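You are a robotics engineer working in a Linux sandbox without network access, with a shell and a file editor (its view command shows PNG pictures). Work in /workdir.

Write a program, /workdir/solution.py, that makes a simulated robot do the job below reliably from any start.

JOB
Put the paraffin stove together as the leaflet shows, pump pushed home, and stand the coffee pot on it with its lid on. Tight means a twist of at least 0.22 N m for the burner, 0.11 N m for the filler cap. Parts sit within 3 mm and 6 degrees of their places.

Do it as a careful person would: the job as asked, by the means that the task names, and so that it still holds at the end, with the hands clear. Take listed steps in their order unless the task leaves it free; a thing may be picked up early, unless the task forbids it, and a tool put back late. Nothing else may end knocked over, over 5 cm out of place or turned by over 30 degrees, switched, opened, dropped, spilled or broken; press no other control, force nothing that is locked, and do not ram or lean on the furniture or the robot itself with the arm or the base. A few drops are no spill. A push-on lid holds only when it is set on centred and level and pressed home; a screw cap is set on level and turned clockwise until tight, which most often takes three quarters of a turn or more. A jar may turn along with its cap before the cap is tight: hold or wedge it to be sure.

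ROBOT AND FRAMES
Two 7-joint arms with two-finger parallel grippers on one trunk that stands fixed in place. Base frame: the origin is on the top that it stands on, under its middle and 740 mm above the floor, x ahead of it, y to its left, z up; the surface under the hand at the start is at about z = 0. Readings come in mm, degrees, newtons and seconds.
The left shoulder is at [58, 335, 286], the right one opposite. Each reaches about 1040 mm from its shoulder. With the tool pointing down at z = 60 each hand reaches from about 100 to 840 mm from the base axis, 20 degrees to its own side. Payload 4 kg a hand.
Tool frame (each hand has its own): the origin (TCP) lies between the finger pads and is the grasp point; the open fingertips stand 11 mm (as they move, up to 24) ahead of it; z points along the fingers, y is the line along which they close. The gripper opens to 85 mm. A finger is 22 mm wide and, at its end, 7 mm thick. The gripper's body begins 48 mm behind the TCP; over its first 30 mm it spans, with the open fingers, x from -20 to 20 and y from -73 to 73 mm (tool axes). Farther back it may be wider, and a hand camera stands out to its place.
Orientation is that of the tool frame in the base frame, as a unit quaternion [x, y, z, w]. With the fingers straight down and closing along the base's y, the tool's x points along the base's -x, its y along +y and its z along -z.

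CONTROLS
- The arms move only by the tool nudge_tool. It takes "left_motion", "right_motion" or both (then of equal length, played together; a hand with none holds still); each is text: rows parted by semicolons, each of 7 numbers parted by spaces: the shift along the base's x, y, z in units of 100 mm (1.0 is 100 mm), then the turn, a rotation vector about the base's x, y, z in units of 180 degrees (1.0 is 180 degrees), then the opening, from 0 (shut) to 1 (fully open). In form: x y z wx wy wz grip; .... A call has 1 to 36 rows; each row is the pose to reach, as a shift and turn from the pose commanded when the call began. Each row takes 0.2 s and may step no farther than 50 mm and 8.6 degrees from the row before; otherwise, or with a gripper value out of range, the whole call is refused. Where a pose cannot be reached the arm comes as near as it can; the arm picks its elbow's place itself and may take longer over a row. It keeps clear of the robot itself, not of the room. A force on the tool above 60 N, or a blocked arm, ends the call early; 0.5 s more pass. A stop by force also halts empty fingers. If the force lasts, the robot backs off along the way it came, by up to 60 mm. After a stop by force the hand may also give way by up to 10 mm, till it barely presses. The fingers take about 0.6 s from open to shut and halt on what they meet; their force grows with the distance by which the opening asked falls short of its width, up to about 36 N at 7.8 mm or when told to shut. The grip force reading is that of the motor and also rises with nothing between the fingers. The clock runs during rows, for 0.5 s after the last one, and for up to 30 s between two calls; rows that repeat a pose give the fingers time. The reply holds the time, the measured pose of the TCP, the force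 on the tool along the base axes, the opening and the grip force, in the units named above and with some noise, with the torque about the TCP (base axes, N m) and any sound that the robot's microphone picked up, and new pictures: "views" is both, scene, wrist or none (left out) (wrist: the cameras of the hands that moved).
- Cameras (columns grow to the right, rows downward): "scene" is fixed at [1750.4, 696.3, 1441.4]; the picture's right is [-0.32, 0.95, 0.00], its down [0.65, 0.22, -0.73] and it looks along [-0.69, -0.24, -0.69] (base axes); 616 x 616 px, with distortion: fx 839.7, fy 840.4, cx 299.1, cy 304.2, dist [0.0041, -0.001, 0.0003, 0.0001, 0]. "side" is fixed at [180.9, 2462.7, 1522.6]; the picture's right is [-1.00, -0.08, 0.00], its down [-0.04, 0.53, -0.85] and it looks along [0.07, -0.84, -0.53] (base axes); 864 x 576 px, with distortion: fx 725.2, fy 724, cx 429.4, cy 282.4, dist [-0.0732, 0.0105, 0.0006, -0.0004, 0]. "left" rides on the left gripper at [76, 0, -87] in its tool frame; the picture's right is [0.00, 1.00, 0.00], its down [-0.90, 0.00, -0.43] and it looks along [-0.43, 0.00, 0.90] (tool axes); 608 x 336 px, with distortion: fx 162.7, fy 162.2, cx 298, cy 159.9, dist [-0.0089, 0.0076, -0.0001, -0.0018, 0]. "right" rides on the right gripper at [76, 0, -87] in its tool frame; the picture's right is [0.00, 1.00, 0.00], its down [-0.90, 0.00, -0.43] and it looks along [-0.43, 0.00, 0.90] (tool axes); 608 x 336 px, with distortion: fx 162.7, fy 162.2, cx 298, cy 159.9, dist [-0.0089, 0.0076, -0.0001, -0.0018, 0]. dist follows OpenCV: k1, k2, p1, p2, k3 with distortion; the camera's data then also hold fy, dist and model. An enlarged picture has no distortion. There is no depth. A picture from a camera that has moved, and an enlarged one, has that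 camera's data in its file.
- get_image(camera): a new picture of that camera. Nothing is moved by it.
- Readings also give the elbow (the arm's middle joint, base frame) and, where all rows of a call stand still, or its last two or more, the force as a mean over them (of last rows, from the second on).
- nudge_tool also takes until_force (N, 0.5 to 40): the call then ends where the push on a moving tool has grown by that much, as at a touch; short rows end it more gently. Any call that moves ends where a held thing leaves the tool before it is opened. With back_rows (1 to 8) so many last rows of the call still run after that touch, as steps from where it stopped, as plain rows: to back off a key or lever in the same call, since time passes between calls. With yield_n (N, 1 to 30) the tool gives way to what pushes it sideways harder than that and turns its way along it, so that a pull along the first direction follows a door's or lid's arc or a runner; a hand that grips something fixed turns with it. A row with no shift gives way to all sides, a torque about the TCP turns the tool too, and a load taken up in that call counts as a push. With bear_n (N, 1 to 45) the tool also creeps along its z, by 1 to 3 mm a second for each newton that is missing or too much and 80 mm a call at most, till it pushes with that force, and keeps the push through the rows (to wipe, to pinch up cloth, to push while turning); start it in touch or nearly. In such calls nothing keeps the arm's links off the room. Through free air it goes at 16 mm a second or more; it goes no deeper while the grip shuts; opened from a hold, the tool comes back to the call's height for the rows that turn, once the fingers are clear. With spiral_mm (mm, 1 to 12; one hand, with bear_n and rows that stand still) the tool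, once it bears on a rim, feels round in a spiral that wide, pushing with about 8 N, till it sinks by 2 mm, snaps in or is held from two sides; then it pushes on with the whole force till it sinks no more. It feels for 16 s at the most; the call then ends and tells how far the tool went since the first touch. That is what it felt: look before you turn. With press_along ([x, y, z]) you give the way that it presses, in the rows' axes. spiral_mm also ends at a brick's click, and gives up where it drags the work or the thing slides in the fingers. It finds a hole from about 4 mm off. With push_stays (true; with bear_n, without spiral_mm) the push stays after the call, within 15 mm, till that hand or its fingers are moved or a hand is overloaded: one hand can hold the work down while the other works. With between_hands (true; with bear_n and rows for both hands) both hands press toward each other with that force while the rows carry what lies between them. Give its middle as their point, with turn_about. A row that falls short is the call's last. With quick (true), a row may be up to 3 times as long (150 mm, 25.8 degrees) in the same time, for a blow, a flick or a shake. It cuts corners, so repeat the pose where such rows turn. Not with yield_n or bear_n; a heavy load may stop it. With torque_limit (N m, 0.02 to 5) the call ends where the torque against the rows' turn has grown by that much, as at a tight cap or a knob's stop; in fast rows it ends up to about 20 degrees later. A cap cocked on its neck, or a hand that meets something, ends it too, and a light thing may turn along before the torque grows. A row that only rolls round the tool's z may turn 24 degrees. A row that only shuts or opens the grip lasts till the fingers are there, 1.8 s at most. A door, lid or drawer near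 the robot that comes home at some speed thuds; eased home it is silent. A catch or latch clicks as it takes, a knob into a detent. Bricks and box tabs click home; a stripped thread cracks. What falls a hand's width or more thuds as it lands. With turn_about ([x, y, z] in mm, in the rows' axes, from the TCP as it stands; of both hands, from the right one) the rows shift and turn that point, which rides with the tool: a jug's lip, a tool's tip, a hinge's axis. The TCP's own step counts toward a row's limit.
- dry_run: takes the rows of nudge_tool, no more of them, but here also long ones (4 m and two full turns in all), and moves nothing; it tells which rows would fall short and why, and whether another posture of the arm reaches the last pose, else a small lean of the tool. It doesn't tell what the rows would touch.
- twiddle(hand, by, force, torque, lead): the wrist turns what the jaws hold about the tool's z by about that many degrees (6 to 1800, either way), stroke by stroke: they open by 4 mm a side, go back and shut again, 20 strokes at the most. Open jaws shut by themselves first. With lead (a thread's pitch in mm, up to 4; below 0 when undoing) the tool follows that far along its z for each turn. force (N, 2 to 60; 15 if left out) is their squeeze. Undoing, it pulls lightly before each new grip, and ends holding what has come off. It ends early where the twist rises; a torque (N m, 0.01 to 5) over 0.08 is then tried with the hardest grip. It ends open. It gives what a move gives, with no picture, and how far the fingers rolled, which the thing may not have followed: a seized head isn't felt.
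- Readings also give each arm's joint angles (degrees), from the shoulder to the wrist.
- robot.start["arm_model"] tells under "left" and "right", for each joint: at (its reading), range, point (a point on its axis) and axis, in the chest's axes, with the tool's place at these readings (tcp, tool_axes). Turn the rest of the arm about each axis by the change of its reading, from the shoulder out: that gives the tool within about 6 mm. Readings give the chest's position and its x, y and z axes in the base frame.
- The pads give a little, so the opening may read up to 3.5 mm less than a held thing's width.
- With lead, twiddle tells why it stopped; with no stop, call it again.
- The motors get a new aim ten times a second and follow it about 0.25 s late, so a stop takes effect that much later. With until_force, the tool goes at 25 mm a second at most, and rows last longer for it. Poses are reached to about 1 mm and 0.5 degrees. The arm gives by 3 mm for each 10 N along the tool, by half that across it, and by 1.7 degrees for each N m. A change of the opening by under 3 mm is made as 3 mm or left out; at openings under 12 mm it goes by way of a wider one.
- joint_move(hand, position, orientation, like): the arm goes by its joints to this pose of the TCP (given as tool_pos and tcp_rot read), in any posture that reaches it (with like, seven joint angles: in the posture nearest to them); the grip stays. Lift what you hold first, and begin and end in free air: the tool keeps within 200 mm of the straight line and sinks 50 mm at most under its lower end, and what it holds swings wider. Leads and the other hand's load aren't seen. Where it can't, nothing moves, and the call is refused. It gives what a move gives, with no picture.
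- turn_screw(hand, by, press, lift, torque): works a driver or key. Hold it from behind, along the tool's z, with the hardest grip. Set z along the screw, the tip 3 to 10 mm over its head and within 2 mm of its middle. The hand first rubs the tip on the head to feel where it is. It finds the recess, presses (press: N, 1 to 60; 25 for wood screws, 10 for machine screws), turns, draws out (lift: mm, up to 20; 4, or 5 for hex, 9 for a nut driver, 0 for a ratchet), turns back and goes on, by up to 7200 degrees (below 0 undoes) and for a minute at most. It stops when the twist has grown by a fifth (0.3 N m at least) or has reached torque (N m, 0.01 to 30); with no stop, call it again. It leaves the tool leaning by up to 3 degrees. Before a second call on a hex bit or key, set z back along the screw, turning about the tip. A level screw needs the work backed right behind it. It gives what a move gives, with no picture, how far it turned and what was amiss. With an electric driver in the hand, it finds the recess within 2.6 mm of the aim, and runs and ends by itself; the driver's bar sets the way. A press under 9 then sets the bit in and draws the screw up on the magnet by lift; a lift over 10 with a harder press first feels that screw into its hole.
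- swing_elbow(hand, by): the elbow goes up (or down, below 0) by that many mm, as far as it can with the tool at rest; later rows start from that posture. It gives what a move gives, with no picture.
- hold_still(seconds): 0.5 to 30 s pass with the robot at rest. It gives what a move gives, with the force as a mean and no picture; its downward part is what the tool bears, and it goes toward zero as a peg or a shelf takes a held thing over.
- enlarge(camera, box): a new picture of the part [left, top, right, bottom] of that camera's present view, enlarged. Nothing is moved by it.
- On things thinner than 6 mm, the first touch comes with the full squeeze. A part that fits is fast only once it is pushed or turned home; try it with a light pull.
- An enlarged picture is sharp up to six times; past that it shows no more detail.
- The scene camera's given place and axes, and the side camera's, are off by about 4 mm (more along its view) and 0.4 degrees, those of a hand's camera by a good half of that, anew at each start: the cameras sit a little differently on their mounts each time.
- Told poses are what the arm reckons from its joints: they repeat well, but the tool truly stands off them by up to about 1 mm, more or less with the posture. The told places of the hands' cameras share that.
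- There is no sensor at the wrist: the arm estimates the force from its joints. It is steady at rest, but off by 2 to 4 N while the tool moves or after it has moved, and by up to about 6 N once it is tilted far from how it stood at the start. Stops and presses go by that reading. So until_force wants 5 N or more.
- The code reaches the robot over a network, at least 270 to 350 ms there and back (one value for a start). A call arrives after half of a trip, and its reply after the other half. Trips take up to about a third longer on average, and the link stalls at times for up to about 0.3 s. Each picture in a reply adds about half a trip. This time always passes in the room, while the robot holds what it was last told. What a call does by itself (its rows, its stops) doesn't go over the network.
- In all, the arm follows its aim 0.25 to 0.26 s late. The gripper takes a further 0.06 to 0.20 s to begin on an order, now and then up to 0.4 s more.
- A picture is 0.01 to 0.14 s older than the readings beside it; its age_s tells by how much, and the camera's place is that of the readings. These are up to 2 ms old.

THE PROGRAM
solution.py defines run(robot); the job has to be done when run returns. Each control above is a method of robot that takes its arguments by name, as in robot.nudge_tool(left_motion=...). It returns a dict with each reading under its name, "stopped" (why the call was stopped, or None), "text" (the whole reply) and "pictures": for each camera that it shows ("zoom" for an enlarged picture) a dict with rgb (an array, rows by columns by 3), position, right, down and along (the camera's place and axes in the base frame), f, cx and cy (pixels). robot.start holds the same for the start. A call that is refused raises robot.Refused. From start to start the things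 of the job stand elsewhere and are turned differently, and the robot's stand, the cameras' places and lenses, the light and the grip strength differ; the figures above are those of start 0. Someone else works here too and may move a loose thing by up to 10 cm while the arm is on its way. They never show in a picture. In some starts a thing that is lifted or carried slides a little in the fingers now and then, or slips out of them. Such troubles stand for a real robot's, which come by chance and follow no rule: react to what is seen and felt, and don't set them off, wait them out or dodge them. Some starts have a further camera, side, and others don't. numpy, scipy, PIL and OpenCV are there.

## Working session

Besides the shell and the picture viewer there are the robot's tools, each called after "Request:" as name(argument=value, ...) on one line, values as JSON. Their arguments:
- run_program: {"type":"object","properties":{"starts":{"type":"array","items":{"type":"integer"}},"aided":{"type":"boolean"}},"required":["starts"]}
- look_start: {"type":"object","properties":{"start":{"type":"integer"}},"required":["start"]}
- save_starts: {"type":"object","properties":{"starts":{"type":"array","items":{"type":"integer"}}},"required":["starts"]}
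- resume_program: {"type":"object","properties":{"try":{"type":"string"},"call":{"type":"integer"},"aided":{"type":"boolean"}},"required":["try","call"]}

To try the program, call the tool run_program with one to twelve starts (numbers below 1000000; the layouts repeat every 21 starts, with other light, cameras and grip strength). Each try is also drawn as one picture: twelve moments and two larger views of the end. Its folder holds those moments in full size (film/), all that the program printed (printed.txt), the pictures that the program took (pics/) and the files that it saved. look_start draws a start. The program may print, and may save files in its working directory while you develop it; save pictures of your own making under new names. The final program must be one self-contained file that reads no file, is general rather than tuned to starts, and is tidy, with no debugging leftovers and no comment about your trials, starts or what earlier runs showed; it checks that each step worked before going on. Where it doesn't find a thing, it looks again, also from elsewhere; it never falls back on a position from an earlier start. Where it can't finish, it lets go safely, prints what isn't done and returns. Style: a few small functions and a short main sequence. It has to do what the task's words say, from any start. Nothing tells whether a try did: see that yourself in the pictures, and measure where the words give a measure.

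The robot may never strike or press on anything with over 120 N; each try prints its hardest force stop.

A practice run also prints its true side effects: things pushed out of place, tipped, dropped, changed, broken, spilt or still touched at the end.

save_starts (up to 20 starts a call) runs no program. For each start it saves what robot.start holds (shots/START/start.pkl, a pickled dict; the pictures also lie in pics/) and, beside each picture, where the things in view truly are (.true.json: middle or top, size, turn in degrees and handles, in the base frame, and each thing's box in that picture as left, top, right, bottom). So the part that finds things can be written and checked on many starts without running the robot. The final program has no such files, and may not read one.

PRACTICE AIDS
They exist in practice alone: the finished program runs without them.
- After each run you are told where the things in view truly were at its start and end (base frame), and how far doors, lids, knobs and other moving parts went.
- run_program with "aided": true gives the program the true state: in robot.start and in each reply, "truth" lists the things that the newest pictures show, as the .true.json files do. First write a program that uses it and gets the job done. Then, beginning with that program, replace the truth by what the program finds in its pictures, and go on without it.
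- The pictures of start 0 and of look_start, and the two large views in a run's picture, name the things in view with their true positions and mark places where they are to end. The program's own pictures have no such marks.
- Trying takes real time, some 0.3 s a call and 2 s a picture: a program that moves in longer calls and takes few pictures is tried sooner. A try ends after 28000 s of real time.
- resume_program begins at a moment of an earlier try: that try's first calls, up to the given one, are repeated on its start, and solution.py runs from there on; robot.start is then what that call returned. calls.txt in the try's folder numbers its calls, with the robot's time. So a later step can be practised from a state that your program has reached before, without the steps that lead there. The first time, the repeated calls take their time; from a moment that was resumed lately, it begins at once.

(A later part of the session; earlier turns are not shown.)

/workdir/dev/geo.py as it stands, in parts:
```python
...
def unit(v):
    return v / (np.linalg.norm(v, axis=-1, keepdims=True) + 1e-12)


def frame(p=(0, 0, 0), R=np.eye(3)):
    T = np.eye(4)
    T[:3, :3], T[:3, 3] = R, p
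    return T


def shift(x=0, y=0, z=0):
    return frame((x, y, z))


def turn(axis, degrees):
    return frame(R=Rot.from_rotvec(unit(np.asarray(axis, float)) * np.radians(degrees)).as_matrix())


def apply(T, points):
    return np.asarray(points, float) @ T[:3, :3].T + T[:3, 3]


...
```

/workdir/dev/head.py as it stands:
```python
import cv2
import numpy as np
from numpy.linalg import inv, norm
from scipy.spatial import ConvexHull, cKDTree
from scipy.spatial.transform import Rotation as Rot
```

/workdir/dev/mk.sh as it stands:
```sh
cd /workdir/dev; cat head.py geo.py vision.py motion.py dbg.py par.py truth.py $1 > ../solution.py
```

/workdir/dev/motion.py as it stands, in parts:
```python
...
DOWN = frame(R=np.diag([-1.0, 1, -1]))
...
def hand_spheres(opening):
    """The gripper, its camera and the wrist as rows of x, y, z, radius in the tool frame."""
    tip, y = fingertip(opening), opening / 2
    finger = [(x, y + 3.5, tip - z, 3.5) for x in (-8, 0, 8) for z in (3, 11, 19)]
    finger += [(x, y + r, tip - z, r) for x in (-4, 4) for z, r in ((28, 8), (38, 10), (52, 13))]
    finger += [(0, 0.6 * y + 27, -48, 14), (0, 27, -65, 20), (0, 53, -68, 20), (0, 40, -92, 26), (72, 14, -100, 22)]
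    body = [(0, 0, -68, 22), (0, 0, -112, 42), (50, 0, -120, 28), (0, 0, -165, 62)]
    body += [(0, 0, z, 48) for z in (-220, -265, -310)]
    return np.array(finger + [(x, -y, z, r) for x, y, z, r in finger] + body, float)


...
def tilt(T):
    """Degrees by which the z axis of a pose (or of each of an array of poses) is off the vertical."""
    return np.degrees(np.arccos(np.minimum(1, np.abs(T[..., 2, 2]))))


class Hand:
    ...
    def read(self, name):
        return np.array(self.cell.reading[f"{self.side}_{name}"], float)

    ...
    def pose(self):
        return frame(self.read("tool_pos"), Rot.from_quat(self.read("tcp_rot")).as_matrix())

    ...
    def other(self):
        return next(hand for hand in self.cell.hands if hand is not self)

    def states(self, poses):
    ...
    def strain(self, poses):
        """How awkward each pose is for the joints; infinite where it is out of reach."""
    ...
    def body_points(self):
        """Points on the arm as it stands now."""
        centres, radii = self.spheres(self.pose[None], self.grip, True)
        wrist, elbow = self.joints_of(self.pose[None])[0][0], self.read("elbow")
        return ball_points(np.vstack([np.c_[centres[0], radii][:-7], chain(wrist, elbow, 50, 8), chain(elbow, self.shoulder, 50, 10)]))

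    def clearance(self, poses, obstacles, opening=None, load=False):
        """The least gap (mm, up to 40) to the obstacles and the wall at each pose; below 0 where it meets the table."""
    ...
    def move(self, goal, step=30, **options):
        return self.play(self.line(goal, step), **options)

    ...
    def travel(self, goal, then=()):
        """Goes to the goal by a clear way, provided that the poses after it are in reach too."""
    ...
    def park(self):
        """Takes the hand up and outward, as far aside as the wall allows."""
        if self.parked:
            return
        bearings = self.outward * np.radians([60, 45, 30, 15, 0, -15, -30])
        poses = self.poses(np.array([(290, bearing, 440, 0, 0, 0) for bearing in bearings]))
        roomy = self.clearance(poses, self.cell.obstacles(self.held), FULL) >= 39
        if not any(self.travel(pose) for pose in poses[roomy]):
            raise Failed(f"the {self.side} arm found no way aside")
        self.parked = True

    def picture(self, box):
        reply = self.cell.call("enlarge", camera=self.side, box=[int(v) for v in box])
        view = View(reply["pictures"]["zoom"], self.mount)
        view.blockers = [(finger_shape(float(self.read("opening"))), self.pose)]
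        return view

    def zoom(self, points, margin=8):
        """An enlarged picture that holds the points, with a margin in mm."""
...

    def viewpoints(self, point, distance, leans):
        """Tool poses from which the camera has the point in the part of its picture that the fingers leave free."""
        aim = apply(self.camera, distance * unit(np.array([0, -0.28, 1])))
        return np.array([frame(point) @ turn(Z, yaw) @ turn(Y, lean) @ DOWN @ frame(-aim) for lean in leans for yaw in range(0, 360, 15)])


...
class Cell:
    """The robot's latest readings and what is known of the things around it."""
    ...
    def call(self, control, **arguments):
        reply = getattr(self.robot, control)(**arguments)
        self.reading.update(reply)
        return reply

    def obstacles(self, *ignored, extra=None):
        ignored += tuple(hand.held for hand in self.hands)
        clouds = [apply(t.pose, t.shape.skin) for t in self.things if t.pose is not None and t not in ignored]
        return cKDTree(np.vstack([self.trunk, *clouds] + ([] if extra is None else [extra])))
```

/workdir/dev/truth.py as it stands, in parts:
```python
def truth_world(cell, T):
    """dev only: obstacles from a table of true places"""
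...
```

View /workdir/tmp/a.png

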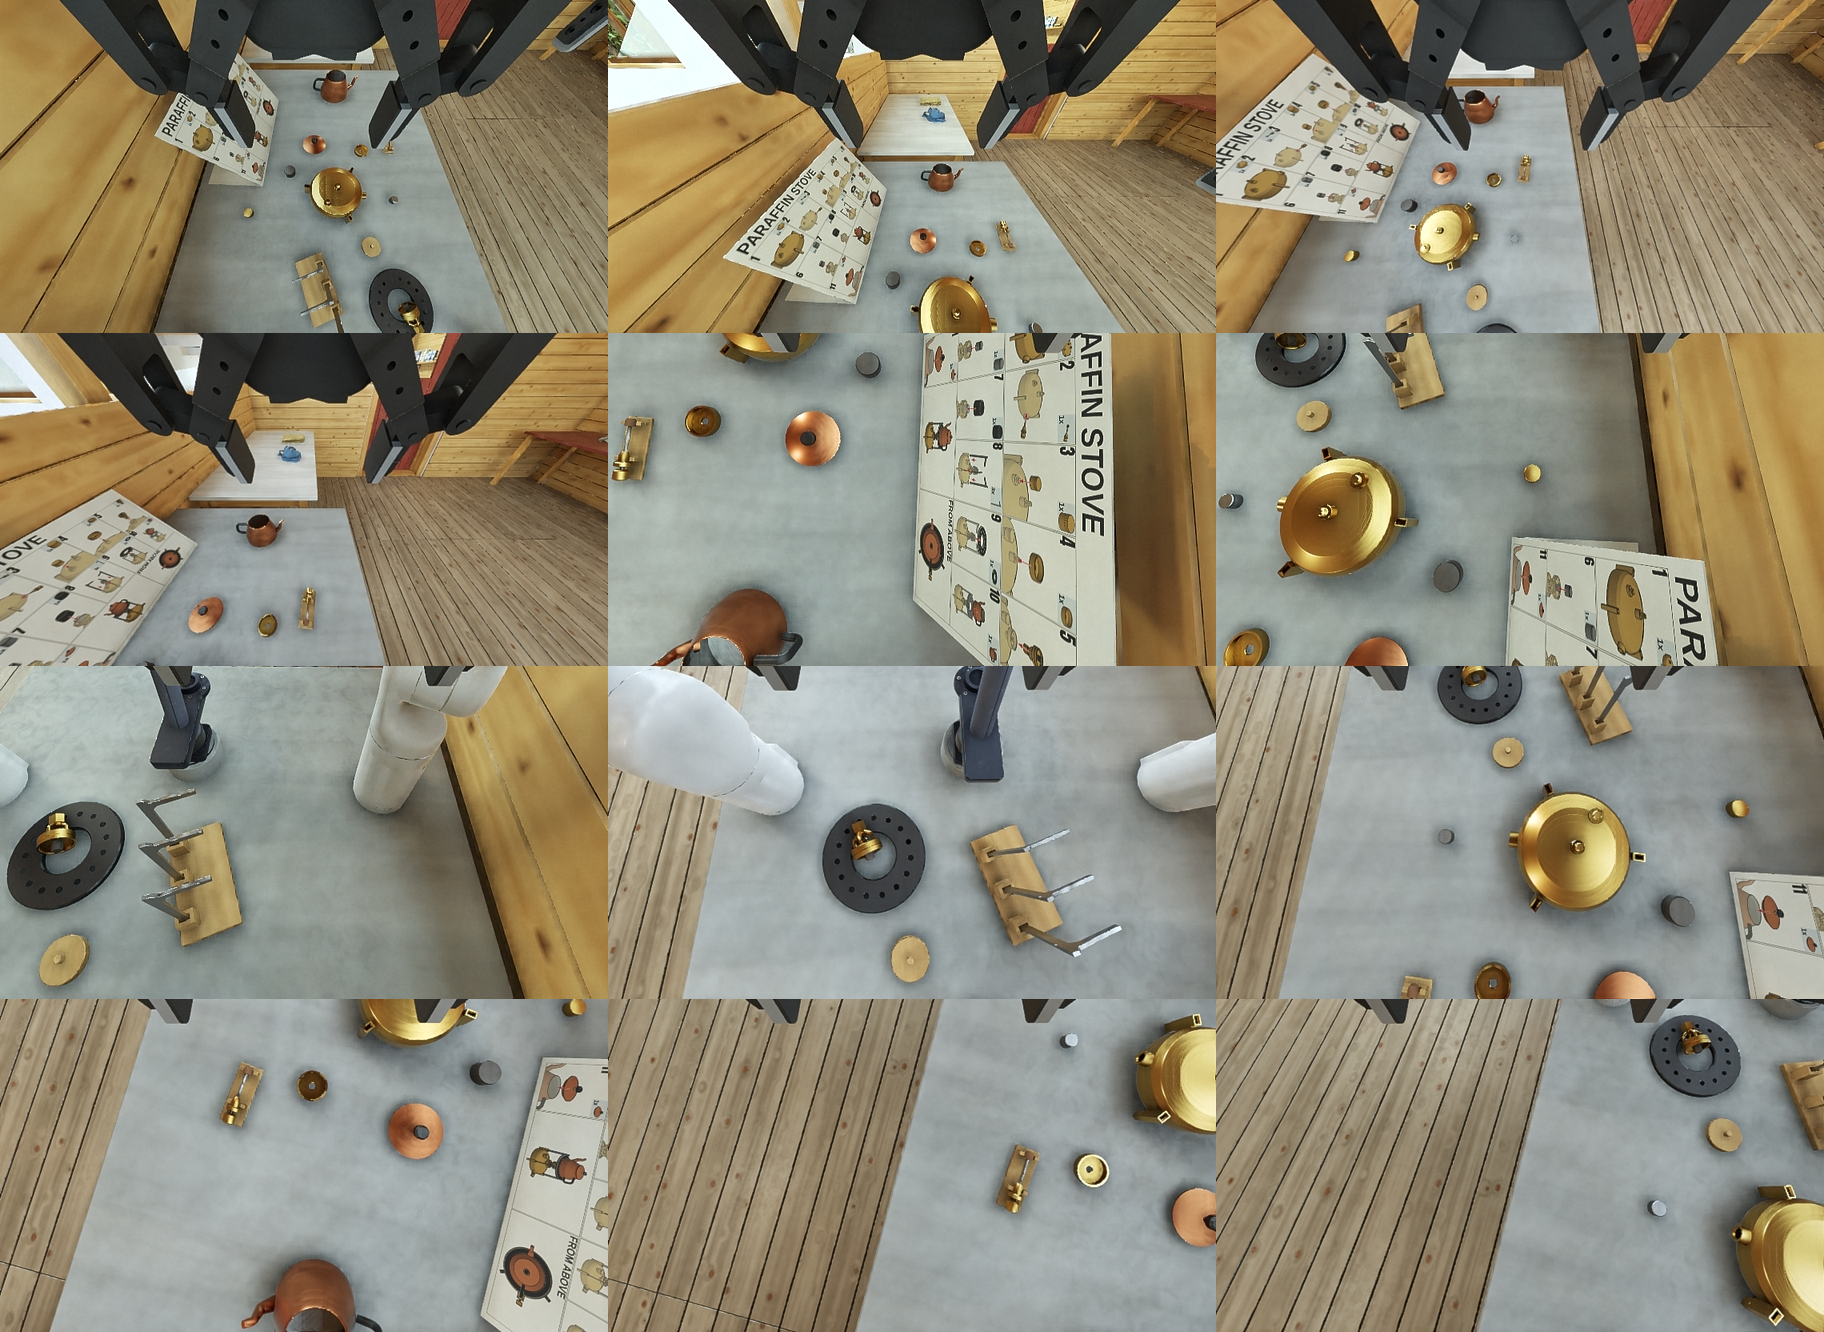

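```bash
cd /workdir; python3 - <<'E'
s=open('dev/motion.py').read()
s=s.replace("(0, 40, -92, 26), (72, 14, -100, 22)]","(0, 40, -92, 26)]\n    finger += [(78, 12, -99, 20), (78, 34, -99, 20)]")
s=s.replace('''    def viewpoints(self, point, distance, leans):
        """Tool poses from which the camera has the point in the part of its picture that the fingers leave free."""
        aim = apply(self.camera, distance * unit(np.array([0, -0.28, 1])))
        return np.array([frame(point) @ turn(Z, yaw) @ turn(Y, lean) @ DOWN @ frame(-aim) for lean in leans for yaw in range(0, 360, 15)])
''','''    def go_see(self, point, distance, slant, seen=(), lowest=0, ignored=()):
        """Points the camera at a point from about slant degrees off the vertical, unlike the views already seen."""
        aim = apply(self.camera, distance * unit(np.array([0, -0.28, 1])))
        poses = np.array([frame(point) @ turn(Z, yaw) @ turn(Y, lean) @ DOWN @ frame(-aim)
                          for lean in range(-55, 46, 10) for yaw in range(0, 360, 15)])
        poses = poses[np.isfinite(self.strain(poses)) & (poses[:, 2, 3] > lowest)]
        if not len(poses):
            return False
        cameras = poses @ self.camera
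        rays = unit(cameras[:, :3, 3] - point)
        cost = self.strain(poses) + np.abs(np.degrees(np.arccos(rays[:, 2])) - slant) / 12 + tilt(poses) / 60
        cost += np.abs(self.states(poses) - self.states(self.pose[None]))[:, 3] / 4
        for view in seen:
            cost += np.maximum(0, 2 * cameras[:, :3, 0] @ view.told[:3, 0]) + 3 * np.exp((rays @ unit(view.told[:3, 3] - point) - 1) / 0.1)
        sight = point + rays[:, None] * np.arange(25, distance, 10)[:, None]
        cost += 6 * (self.cell.obstacles(*ignored).query(sight, distance_upper_bound=20)[0].min(1) < 14)
        cost[self.clearance(poses, self.cell.obstacles(extra=self.other.body_points()), load=True) < 25] = np.inf
        return any(self.travel(poses[i]) for i in np.argsort(cost)[:8] if np.isfinite(cost[i]))
''')
s=s.replace('''        self.parked = True
''','''        joints = self.read("joint angles")
        if max(abs(joints[2]), abs(joints[4])) > 70:
            bearing = np.degrees(self.states(self.pose[None])[0, 1])
            with suppress(self.cell.robot.Refused):
                self.cell.call("joint_move", hand=self.side, position=list(self.read("tool_pos")), orientation=list(self.read("tcp_rot")),
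                               like=[-self.outward * bearing, 5, 0, 85, 0, 90, 0])
        self.parked = True
''').replace("(290, bearing, 440, 0, 0, 0)","(370, bearing, 440, 0, 0, 0)")
open('dev/motion.py','w').write(s)
s=open('dev/head.py').read(); open('dev/head.py','w').write('from contextlib import suppress\n\n'+s)
E
cat > dev/e1.py <<'E'
def run(robot):
    cell=Cell(robot); out=[]; log=open('log.txt','w')
    T={}
    def note():
        for t in cell.reading.get('truth',[]):
            k=t['name']+(str(np.round(np.array(t['centre'])/20)) if t['name']=='stove leg' else ''); T[k]=t
    note()
    def keep(hand,tag):
        note(); out.append(dict(cell.reading['pictures']['zoom'],tag=tag,side=hand.side,tool=hand.pose,opening=float(hand.read('opening')),joints=hand.read('joint angles')))
        print(tag,hand.side,hand.read('joint angles'),cell.reading['time'],file=log,flush=True)
    for h in cell.hands:
        p=h.pose; p[2,3]=440; h.move(p)
    for h in cell.hands:
        p=h.pose
        h.picture([0,0,608,336]); keep(h,'wide')
        for a in (-25,25):
            h.move(p@shift(z=-h.length)@turn(Y,a)@shift(z=h.length))
            h.picture([0,0,608,336]); keep(h,'wide')
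        h.move(p)
    W=truth_world(cell,T)
    for h in cell.hands: h.park()
    for h in cell.hands:
        for x,y in ((430,600),(730,600),(780,220),(430,250),(130,200)) if h.side=='left' else ((130,-100),(430,-80),(800,-100),(430,-420)):
            P=shift(*T['burner peg']['centre'][:2])@turn(Z,T['burner peg']['yaw']); q=apply(inv(P),[x,y,0])
            if not(-555<q[0]<845 and -315<q[1]<450): continue
            if h.go_see(np.array([x,y,0.]),540,10,lowest=300): h.picture([146,22,450,190]); keep(h,'survey')
            else: print('NO VIEW',x,y)
        h.park()
    W=truth_world(cell,T)
    for h in cell.hands:
        seen=[]; t=W['tank']
        for slant in (35,35,35,10,55):
            if h.go_see(apply(t.pose,[0,0,50]),290,slant,seen,ignored=[t]): seen.append(h.zoom(apply(t.pose,t.shape.corners))); keep(h,'tank')
            else: print('NO tank view',h.side)
        for k,t in W.items():
            if k in('tank','leaflet','rest') or k.startswith('stove leg') or (t.pose[1,3]>0)!=(h.side=='left'): continue
            pts=apply(t.pose,t.shape.corners); seen=[]
            if k=='stand': pts=np.vstack([pts,pts+[0,0,140]])
            c=(pts.min(0)+pts.max(0))/2; size=norm(pts-c,axis=1).max()
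            for slant in {'burner':(25,45,45),'pot':(30,65),'stand':(40,55),'pump':(20,50)}.get(k,(45,)):
                if h.go_see(c,160+1.3*size,slant,seen,ignored=[t]+([W['rest']] if k=='pump' else [])): seen.append(h.zoom(pts)); keep(h,k)
                else: print('NO view',k,h.side)
        h.park()
    pickle.dump(dict(pics=out,truth=T,start={k:v for k,v in robot.start.items() if k!='pictures'}),open('survey.pkl','wb'))
E
sh dev/mk.sh e1.py; df -h /workdir | tail -1
```

```text
/dev/vda        252G  1.8G   80G   3% /
```

Request:
run_program(starts=[0,1,2,3,4,9,12,17], aided=true)

```text
start 0: the program ran to its end; ended at 218 s after 140 calls; force stops 0; side effects: none; picture: runs/008_start0/film.png
truly, at the start (base frame, mm): stove tank middle [403.0, 166.0, 52.0], turned -133.0 degrees; pump plunger middle [76.0, 101.0, 20.0], turned -41.0 degrees; spirit cup middle [248.0, 300.0, 7.0], turned 10.0 degrees; small burner cap middle [189.0, 192.0, 10.0], turned 76.0 degrees; large burner cap middle [145.0, 245.0, 14.0], turned 88.0 degrees; stove leg middle [532.0, 258.0, 99.0], turned 131.0 degrees; stove leg middle [570.0, 290.0, 99.0], turned 131.0 degrees; stove leg middle [608.0, 323.0, 99.0], turned 131.0 degrees; pot ring middle [644.0, 503.0, 5.0], turned 38.0 degrees; copper coffee pot middle [80.0, -123.0, 46.0], turned 43.0 degrees; coffee pot lid middle [257.0, -14.0, 21.0], turned -116.0 degrees; filler cap middle [282.0, 452.0, 9.0], turned -176.0 degrees; burner middle [537.0, 418.0, 20.0], turned 13.0 degrees; stove leaflet middle [399.0, -204.0, 133.0], turned -139.0 degrees; pump rest middle [77.0, 101.0, 11.0], turned -132.0 degrees; burner peg middle [382.0, 389.0, 12.0], turned -135.0 degrees
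truly, at the end (base frame, mm): stove tank middle [403.0, 166.0, 52.0], turned -133.0 degrees; pump plunger middle [76.0, 101.0, 20.0], turned -41.0 degrees; spirit cup middle [248.0, 300.0, 7.0], turned 10.0 degrees; small burner cap middle [189.0, 192.0, 10.0], turned 76.0 degrees; large burner cap middle [145.0, 245.0, 14.0], turned 88.0 degrees; stove leg middle [532.0, 258.0, 99.0], turned 131.0 degrees; stove leg middle [570.0, 290.0, 99.0], turned 131.0 degrees; stove leg middle [608.0, 323.0, 99.0], turned 131.0 degrees; pot ring middle [644.0, 503.0, 5.0], turned 38.0 degrees; copper coffee pot middle [80.0, -123.0, 46.0], turned 43.0 degrees; coffee pot lid middle [257.0, -14.0, 21.0], turned -116.0 degrees; filler cap middle [282.0, 452.0, 9.0], turned -176.0 degrees; burner middle [537.0, 418.0, 20.0], turned 13.0 degrees; stove leaflet middle [399.0, -204.0, 133.0], turned -139.0 degrees

start 1: the program crashed; ended at 35 s after 23 calls; force stops 0; side effects: none; picture: runs/008_start1/film.png
truly, at the start (base frame, mm): stove tank middle [235.0, 149.0, 52.0], turned 179.0 degrees; pump plunger middle [219.0, -72.0, 20.0], turned -16.0 degrees; spirit cup middle [355.0, -134.0, 7.0], turned 160.0 degrees; small burner cap middle [292.0, -38.0, 10.0], turned 137.0 degrees; large burner cap middle [481.0, 29.0, 14.0], turned 154.0 degrees; stove leg middle [466.0, 297.0, 99.0], turned -167.0 degrees; stove leg middle [455.0, 346.0, 99.0], turned -167.0 degrees; stove leg middle [443.0, 394.0, 99.0], turned -167.0 degrees; pot ring middle [202.0, 508.0, 5.0], turned 1.0 degrees; copper coffee pot middle [329.0, -312.0, 46.0], turned 16.0 degrees; coffee pot lid middle [419.0, 137.0, 21.0], turned -71.0 degrees; filler cap middle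 [420.0, 543.0, 9.0], turned -49.0 degrees; burner middle [340.0, 566.0, 20.0], turned 90.0 degrees; pump rest middle [220.0, -71.0, 11.0], turned -107.0 degrees; leg stand middle [449.0, 344.0, 23.0], turned -77.0 degrees; stove leaflet middle [665.0, -41.0, 133.0], turned -89.0 degrees
truly, at the end (base frame, mm): stove tank middle [235.0, 149.0, 52.0], turned 179.0 degrees; pump plunger middle [219.0, -72.0, 20.0], turned -16.0 degrees; spirit cup middle [355.0, -134.0, 7.0], turned 160.0 degrees; small burner cap middle [292.0, -38.0, 10.0], turned 137.0 degrees; large burner cap middle [481.0, 29.0, 14.0], turned 154.0 degrees; stove leg middle [466.0, 297.0, 99.0], turned -167.0 degrees; stove leg middle [455.0, 346.0, 99.0], turned -167.0 degrees; stove leg middle [443.0, 394.0, 99.0], turned -167.0 degrees; pot ring middle [202.0, 508.0, 5.0], turned 1.0 degrees; copper coffee pot middle [329.0, -312.0, 46.0], turned 16.0 degrees; coffee pot lid middle [419.0, 137.0, 21.0], turned -71.0 degrees; filler cap middle [420.0, 543.0, 9.0], turned -49.0 degrees; burner middle [340.0, 566.0, 20.0], turned 90.0 degrees
Traceback (most recent call last):
  File "solution.py", line 705, in run
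    P=shift(*T['burner peg']['centre'][:2])@turn(Z,T['burner peg']['yaw']); q=apply(inv(P),[x,y,0])
             ~^^^^^^^^^^^^^^
KeyError: 'burner peg'

start 2: the program ran to its end; ended at 202 s after 141 calls; force stops 0; side effects: none; picture: runs/008_start2/film.png
truly, at the start (base frame, mm): stove tank middle [567.0, 167.0, 52.0], turned 159.0 degrees; pump plunger middle [706.0, 330.0, 20.0], turned 156.0 degrees; spirit cup middle [277.0, 362.0, 7.0], turned -116.0 degrees; small burner cap middle [691.0, 517.0, 10.0], turned -154.0 degrees; large burner cap middle [507.0, 357.0, 14.0], turned -104.0 degrees; stove leg middle [294.0, 245.0, 99.0], turned -42.0 degrees; stove leg middle [261.0, 208.0, 99.0], turned -42.0 degrees; stove leg middle [227.0, 170.0, 99.0], turned -42.0 degrees; pot ring middle [195.0, -97.0, 5.0], turned -18.0 degrees; copper coffee pot middle [672.0, 658.0, 46.0], turned 59.0 degrees; coffee pot lid middle [545.0, 491.0, 21.0], turned 120.0 degrees; filler cap middle [266.0, 68.0, 9.0], turned -48.0 degrees; burner middle [160.0, 84.0, 20.0], turned -41.0 degrees; burner peg middle [361.0, 71.0, 12.0], turned 45.0 degrees; leg stand middle [265.0, 204.0, 23.0], turned 48.0 degrees; stove leaflet middle [360.0, 670.0, 133.0], turned 37.0 degrees
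truly, at the end (base frame, mm): stove tank middle [567.0, 167.0, 52.0], turned 159.0 degrees; pump plunger middle [706.0, 330.0, 20.0], turned 156.0 degrees; spirit cup middle [277.0, 362.0, 7.0], turned -116.0 degrees; small burner cap middle [691.0, 517.0, 10.0], turned -154.0 degrees; large burner cap middle [507.0, 357.0, 14.0], turned -104.0 degrees; stove leg middle [294.0, 245.0, 99.0], turned -42.0 degrees; stove leg middle [261.0, 208.0, 99.0], turned -42.0 degrees; stove leg middle [227.0, 170.0, 99.0], turned -42.0 degrees; pot ring middle [195.0, -97.0, 5.0], turned -18.0 degrees; copper coffee pot middle [672.0, 658.0, 46.0], turned 59.0 degrees; coffee pot lid middle [545.0, 491.0, 21.0], turned 120.0 degrees; filler cap middle [266.0, 68.0, 9.0], turned -48.0 degrees; burner middle [160.0, 84.0, 20.0], turned -41.0 degrees; stove leaflet middle [360.0, 670.0, 133.0], turned 37.0 degrees
NO view pump left

start 3: the program crashed; ended at 137 s after 109 calls; force stops 0; side effects: none; picture: runs/008_start3/film.png
truly, at the start (base frame, mm): stove tank middle [405.0, 116.0, 52.0], turned 56.0 degrees; pump plunger middle [570.0, 292.0, 20.0], turned 136.0 degrees; spirit cup middle [604.0, 91.0, 7.0], turned 93.0 degrees; small burner cap middle [417.0, 340.0, 10.0], turned -95.0 degrees; large burner cap middle [296.0, 333.0, 14.0], turned 124.0 degrees; stove leg middle [114.0, 182.0, 99.0], turned -38.0 degrees; stove leg middle [83.0, 143.0, 99.0], turned -38.0 degrees; stove leg middle [52.0, 104.0, 99.0], turned -38.0 degrees; pot ring middle [135.0, -186.0, 5.0], turned -132.0 degrees; copper coffee pot middle [695.0, 488.0, 46.0], turned 7.0 degrees; coffee pot lid middle [448.0, 433.0, 21.0], turned 30.0 degrees;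 filler cap middle [6.0, 201.0, 9.0], turned -111.0 degrees; burner middle [153.0, -5.0, 20.0], turned -76.0 degrees; stove leaflet middle [270.0, 541.0, 133.0], turned 50.0 degrees; burner peg middle [290.0, 0.0, 12.0], turned 45.0 degrees; leg stand middle [88.0, 140.0, 23.0], turned 52.0 degrees
truly, at the end (base frame, mm): stove tank middle [405.0, 116.0, 52.0], turned 56.0 degrees; pump plunger middle [570.0, 292.0, 20.0], turned 136.0 degrees; spirit cup middle [604.0, 91.0, 7.0], turned 93.0 degrees; small burner cap middle [417.0, 340.0, 10.0], turned -95.0 degrees; large burner cap middle [296.0, 333.0, 14.0], turned 124.0 degrees; stove leg middle [114.0, 182.0, 99.0], turned -38.0 degrees; stove leg middle [83.0, 143.0, 99.0], turned -38.0 degrees; stove leg middle [52.0, 104.0, 99.0], turned -38.0 degrees; pot ring middle [135.0, -186.0, 5.0], turned -132.0 degrees; copper coffee pot middle [695.0, 488.0, 46.0], turned 7.0 degrees; coffee pot lid middle [448.0, 433.0, 21.0], turned 30.0 degrees; filler cap middle [6.0, 201.0, 9.0], turned -111.0 degrees; burner middle [153.0, -5.0, 20.0], turned -76.0 degrees; leg stand middle [88.0, 140.0, 23.0], turned 52.0 degrees
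NO tank view left
NO view pot left
Traceback (most recent call last):
  File "solution.py", line 722, in run
    if h.go_see(c,160+1.3*size,slant,seen,ignored=[t]+([W['rest']] if k=='pump' else [])): seen.append(h.zoom(pts)); keep(h,k)
       ~~~~~~~~^^^^^^^^^^^^^^^^^^^^^^^^^^^^^^^^^^^^^^^^^^^^^^^^^^^^^^^^^^^^^^^^^^^^^^^^^^
  File "solution.py", line 546, in go_see
    return any(self.travel(poses[i]) for i in np.argsort(cost)[:8] if np.isfinite(cost[i]))
  File "solution.py", line 546, in <genexpr>
    return any(self.travel(poses[i]) for i in np.argsort(cost)[:8] if np.isfinite(cost[i]))
               ~~~~~~~~~~~^^^^^^^^^^
  File "solution.py", line 486, in travel
    self.follow(way)
    ~~~~~~~~~~~^^^^^
  File "solution.py", line 478, in follow
    raise Failed(f"the {self.side} hand was stopped on its way")
<run_path>.Failed: the left hand was stopped on its way

start 4: the program ran to its end; ended at 230 s after 156 calls; force stops 0; side effects: none; picture: runs/008_start4/film.png
truly, at the start (base frame, mm): stove tank middle [510.0, 225.0, 52.0], turned 137.0 degrees; pump plunger middle [628.0, 360.0, 20.0], turned 132.0 degrees; spirit cup middle [202.0, 266.0, 7.0], turned -6.0 degrees; small burner cap middle [763.0, 314.0, 10.0], turned 103.0 degrees; large burner cap middle [618.0, 133.0, 14.0], turned 63.0 degrees; stove leg middle [213.0, 92.0, 99.0], turned -36.0 degrees; stove leg middle [183.0, 52.0, 99.0], turned -36.0 degrees; stove leg middle [154.0, 11.0, 99.0], turned -36.0 degrees; pot ring middle [269.0, -177.0, 5.0], turned -17.0 degrees; copper coffee pot middle [612.0, 560.0, 46.0], turned 88.0 degrees; coffee pot lid middle [375.0, 378.0, 21.0], turned -19.0 degrees; filler cap middle [67.0, 82.0, 9.0], turned 92.0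 degrees; burner middle [236.0, -148.0, 30.0], turned 86.0 degrees; burner peg middle [361.0, 71.0, 12.0], turned 45.0 degrees; stove leaflet middle [284.0, 596.0, 133.0], turned 46.0 degrees; leg stand middle [188.0, 49.0, 23.0], turned 54.0 degrees
truly, at the end (base frame, mm): stove tank middle [510.0, 225.0, 52.0], turned 137.0 degrees; pump plunger middle [628.0, 360.0, 20.0], turned 132.0 degrees; spirit cup middle [202.0, 266.0, 7.0], turned -6.0 degrees; small burner cap middle [763.0, 314.0, 10.0], turned 103.0 degrees; large burner cap middle [618.0, 133.0, 14.0], turned 63.0 degrees; stove leg middle [213.0, 92.0, 99.0], turned -36.0 degrees; stove leg middle [183.0, 52.0, 99.0], turned -36.0 degrees; stove leg middle [154.0, 11.0, 99.0], turned -36.0 degrees; pot ring middle [269.0, -177.0, 5.0], turned -17.0 degrees; copper coffee pot middle [612.0, 560.0, 46.0], turned 88.0 degrees; coffee pot lid middle [375.0, 378.0, 21.0], turned -19.0 degrees; filler cap middle [67.0, 82.0, 9.0], turned 92.0 degrees; burner middle [236.0, -148.0, 30.0], turned 86.0 degrees; stove leaflet middle [284.0, 596.0, 133.0], turned 46.0 degrees
NO view pot left
NO view filler left

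start 9: the program ran to its end; ended at 215 s after 138 calls; force stops 0; side effects: none; picture: runs/008_start9/film.png
truly, at the start (base frame, mm): stove tank middle [447.0, -33.0, 52.0], turned -16.0 degrees; pump plunger middle [717.0, -103.0, 20.0], turned 90.0 degrees; spirit cup middle [817.0, -153.0, 7.0], turned -34.0 degrees; small burner cap middle [613.0, -239.0, 10.0], turned 127.0 degrees; large burner cap middle [611.0, -113.0, 14.0], turned 152.0 degrees; stove leg middle [416.0, 171.0, 99.0], turned -91.0 degrees; stove leg middle [366.0, 172.0, 99.0], turned -91.0 degrees; stove leg middle [316.0, 173.0, 99.0], turned -91.0 degrees; pot ring middle [60.0, -152.0, 5.0], turned -88.0 degrees; copper coffee pot middle [872.0, 91.0, 46.0], turned 171.0 degrees; coffee pot lid middle [658.0, 106.0, 21.0], turned 14.0 degrees; filler cap middle [225.0, 8.0, 9.0], turned -127.0 degrees; burner middle [554.0, -180.0, 20.0], turned 93.0 degrees; leg stand middle [366.0, 166.0, 23.0], turned -1.0 degrees; burner peg middle [305.0, -105.0, 12.0], turned 0.0 degrees; pump rest middle [716.0, -102.0, 11.0], turned -1.0 degrees
truly, at the end (base frame, mm): stove tank middle [447.0, -33.0, 52.0], turned -16.0 degrees; pump plunger middle [717.0, -103.0, 20.0], turned 90.0 degrees; spirit cup middle [817.0, -153.0, 7.0], turned -34.0 degrees; small burner cap middle [613.0, -239.0, 10.0], turned 127.0 degrees; large burner cap middle [611.0, -113.0, 14.0], turned 152.0 degrees; stove leg middle [416.0, 171.0, 99.0], turned -91.0 degrees; stove leg middle [366.0, 172.0, 99.0], turned -91.0 degrees; stove leg middle [316.0, 173.0, 99.0], turned -91.0 degrees; pot ring middle [60.0, -152.0, 5.0], turned -88.0 degrees; copper coffee pot middle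 [872.0, 91.0, 46.0], turned 171.0 degrees; coffee pot lid middle [658.0, 106.0, 21.0], turned 14.0 degrees; filler cap middle [225.0, 8.0, 9.0], turned -127.0 degrees; burner middle [554.0, -180.0, 20.0], turned 93.0 degrees; stove leaflet middle [684.0, 294.0, 133.0], turned -1.0 degrees; leg stand middle [366.0, 166.0, 23.0], turned -1.0 degrees

start 12: the program ran to its end; ended at 213 s after 139 calls; force stops 0; side effects: none; picture: runs/008_start12/film.png
truly, at the start (base frame, mm): stove tank middle [464.0, -3.0, 52.0], turned -98.0 degrees; pump plunger middle [684.0, -231.0, 20.0], turned 85.0 degrees; spirit cup middle [640.0, -121.0, 7.0], turned 157.0 degrees; small burner cap middle [445.0, -201.0, 10.0], turned -49.0 degrees; large burner cap middle [548.0, 147.0, 14.0], turned 110.0 degrees; stove leg middle [252.0, 76.0, 99.0], turned -70.0 degrees; stove leg middle [205.0, 59.0, 99.0], turned -70.0 degrees; stove leg middle [158.0, 41.0, 99.0], turned -70.0 degrees; pot ring middle [169.0, -161.0, 5.0], turned -82.0 degrees; copper coffee pot middle [960.0, -34.0, 46.0], turned 94.0 degrees; coffee pot lid middle [668.0, 59.0, 21.0], turned 121.0 degrees; filler cap middle [402.0, 269.0, 9.0], turned -135.0 degrees; burner middle [148.0, -175.0, 23.0], turned -77.0 degrees; pump rest middle [683.0, -230.0, 11.0], turned -6.0 degrees; burner peg middle [305.0, -105.0, 12.0], turned 0.0 degrees; leg stand middle [207.0, 53.0, 23.0], turned 20.0 degrees
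truly, at the end (base frame, mm): stove tank middle [464.0, -3.0, 52.0], turned -98.0 degrees; pump plunger middle [684.0, -231.0, 20.0], turned 85.0 degrees; spirit cup middle [640.0, -121.0, 7.0], turned 157.0 degrees; small burner cap middle [445.0, -201.0, 10.0], turned -49.0 degrees; large burner cap middle [548.0, 147.0, 14.0], turned 110.0 degrees; stove leg middle [252.0, 76.0, 99.0], turned -70.0 degrees; stove leg middle [205.0, 59.0, 99.0], turned -70.0 degrees; stove leg middle [158.0, 41.0, 99.0], turned -70.0 degrees; pot ring middle [169.0, -161.0, 5.0], turned -82.0 degrees; copper coffee pot middle [960.0, -34.0, 46.0], turned 94.0 degrees; coffee pot lid middle [668.0, 59.0, 21.0], turned 121.0 degrees; filler cap middle [402.0, 269.0, 9.0], turned -135.0 degrees; burner middle [148.0, -175.0, 23.0], turned -77.0 degrees; stove leaflet middle [710.0, 325.0, 133.0], turned -2.0 degrees
NO view pot right

start 17: the program crashed; ended at 32 s after 24 calls; force stops 0; side effects: none; picture: runs/008_start17/film.png
truly, at the start (base frame, mm): stove tank middle [171.0, -87.0, 52.0], turned -179.0 degrees; pump plunger middle [176.0, -265.0, 20.0], turned -6.0 degrees; spirit cup middle [443.0, -84.0, 7.0], turned -35.0 degrees; small burner cap middle [443.0, -321.0, 10.0], turned -91.0 degrees; large burner cap middle [271.0, -272.0, 14.0], turned -142.0 degrees; stove leg middle [346.0, 62.0, 99.0], turned 147.0 degrees; stove leg middle [373.0, 104.0, 99.0], turned 147.0 degrees; stove leg middle [400.0, 147.0, 99.0], turned 147.0 degrees; pot ring middle [286.0, 324.0, 5.0], turned 106.0 degrees; copper coffee pot middle [346.0, -520.0, 46.0], turned 124.0 degrees; coffee pot lid middle [392.0, -209.0, 21.0], turned 153.0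 degrees; filler cap middle [204.0, 159.0, 9.0], turned 144.0 degrees; burner middle [412.0, -37.0, 20.0], turned -97.0 degrees; leg stand middle [368.0, 108.0, 23.0], turned -123.0 degrees; stove leaflet middle [618.0, -319.0, 133.0], turned -91.0 degrees
truly, at the end (base frame, mm): stove tank middle [171.0, -87.0, 52.0], turned -179.0 degrees; pump plunger middle [176.0, -265.0, 20.0], turned -6.0 degrees; spirit cup middle [443.0, -84.0, 7.0], turned -35.0 degrees; small burner cap middle [443.0, -321.0, 10.0], turned -91.0 degrees; large burner cap middle [271.0, -272.0, 14.0], turned -142.0 degrees; stove leg middle [346.0, 62.0, 99.0], turned 147.0 degrees; stove leg middle [373.0, 104.0, 99.0], turned 147.0 degrees; stove leg middle [400.0, 147.0, 99.0], turned 147.0 degrees; pot ring middle [286.0, 324.0, 5.0], turned 106.0 degrees; copper coffee pot middle [346.0, -520.0, 46.0], turned 124.0 degrees; coffee pot lid middle [392.0, -209.0, 21.0], turned 153.0 degrees; filler cap middle [204.0, 159.0, 9.0], turned 144.0 degrees; burner middle [412.0, -37.0, 20.0], turned -97.0 degrees; leg stand middle [368.0, 108.0, 23.0], turned -123.0 degrees
Traceback (most recent call last):
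  File "solution.py", line 705, in run
    P=shift(*T['burner peg']['centre'][:2])@turn(Z,T['burner peg']['yaw']); q=apply(inv(P),[x,y,0])
             ~^^^^^^^^^^^^^^
KeyError: 'burner peg'
```

```bash
cd /workdir; du -sh runs; df -h /workdir | tail -1
```

```text
333M	runs
/dev/vda        252G  2.0G   80G   3% /
```

```bash
cd /workdir && ls dev runs tmp && wc -l dev/*.py
```

```text
dev:
base0.py
dbg.py
e1.py
geo.py
head.py
lib.py
mk.sh
mont.py
motion.py
par.py
truth.py
vision.py

runs:
003_start1
004_start1
005_start1
006_start1
007_start0
007_start12
008_start0
008_start1
008_start12
008_start17
008_start2
008_start3
008_start4
008_start9

tmp:
M1.pkl
a.png
allth.pkl
b.png
c.png
close1.pkl
f2.py
ft.py
lay.png
lay.py
lay2.py
m0.png
m1.png
room.py
room2.py
tri.py
v.py
   44 dev/base0.py
   56 dev/dbg.py
   44 dev/e1.py
  112 dev/geo.py
    8 dev/head.py
    1 dev/lib.py
   12 dev/mont.py
  348 dev/motion.py
   25 dev/par.py
   25 dev/truth.py
  107 dev/vision.py
  782 total
```

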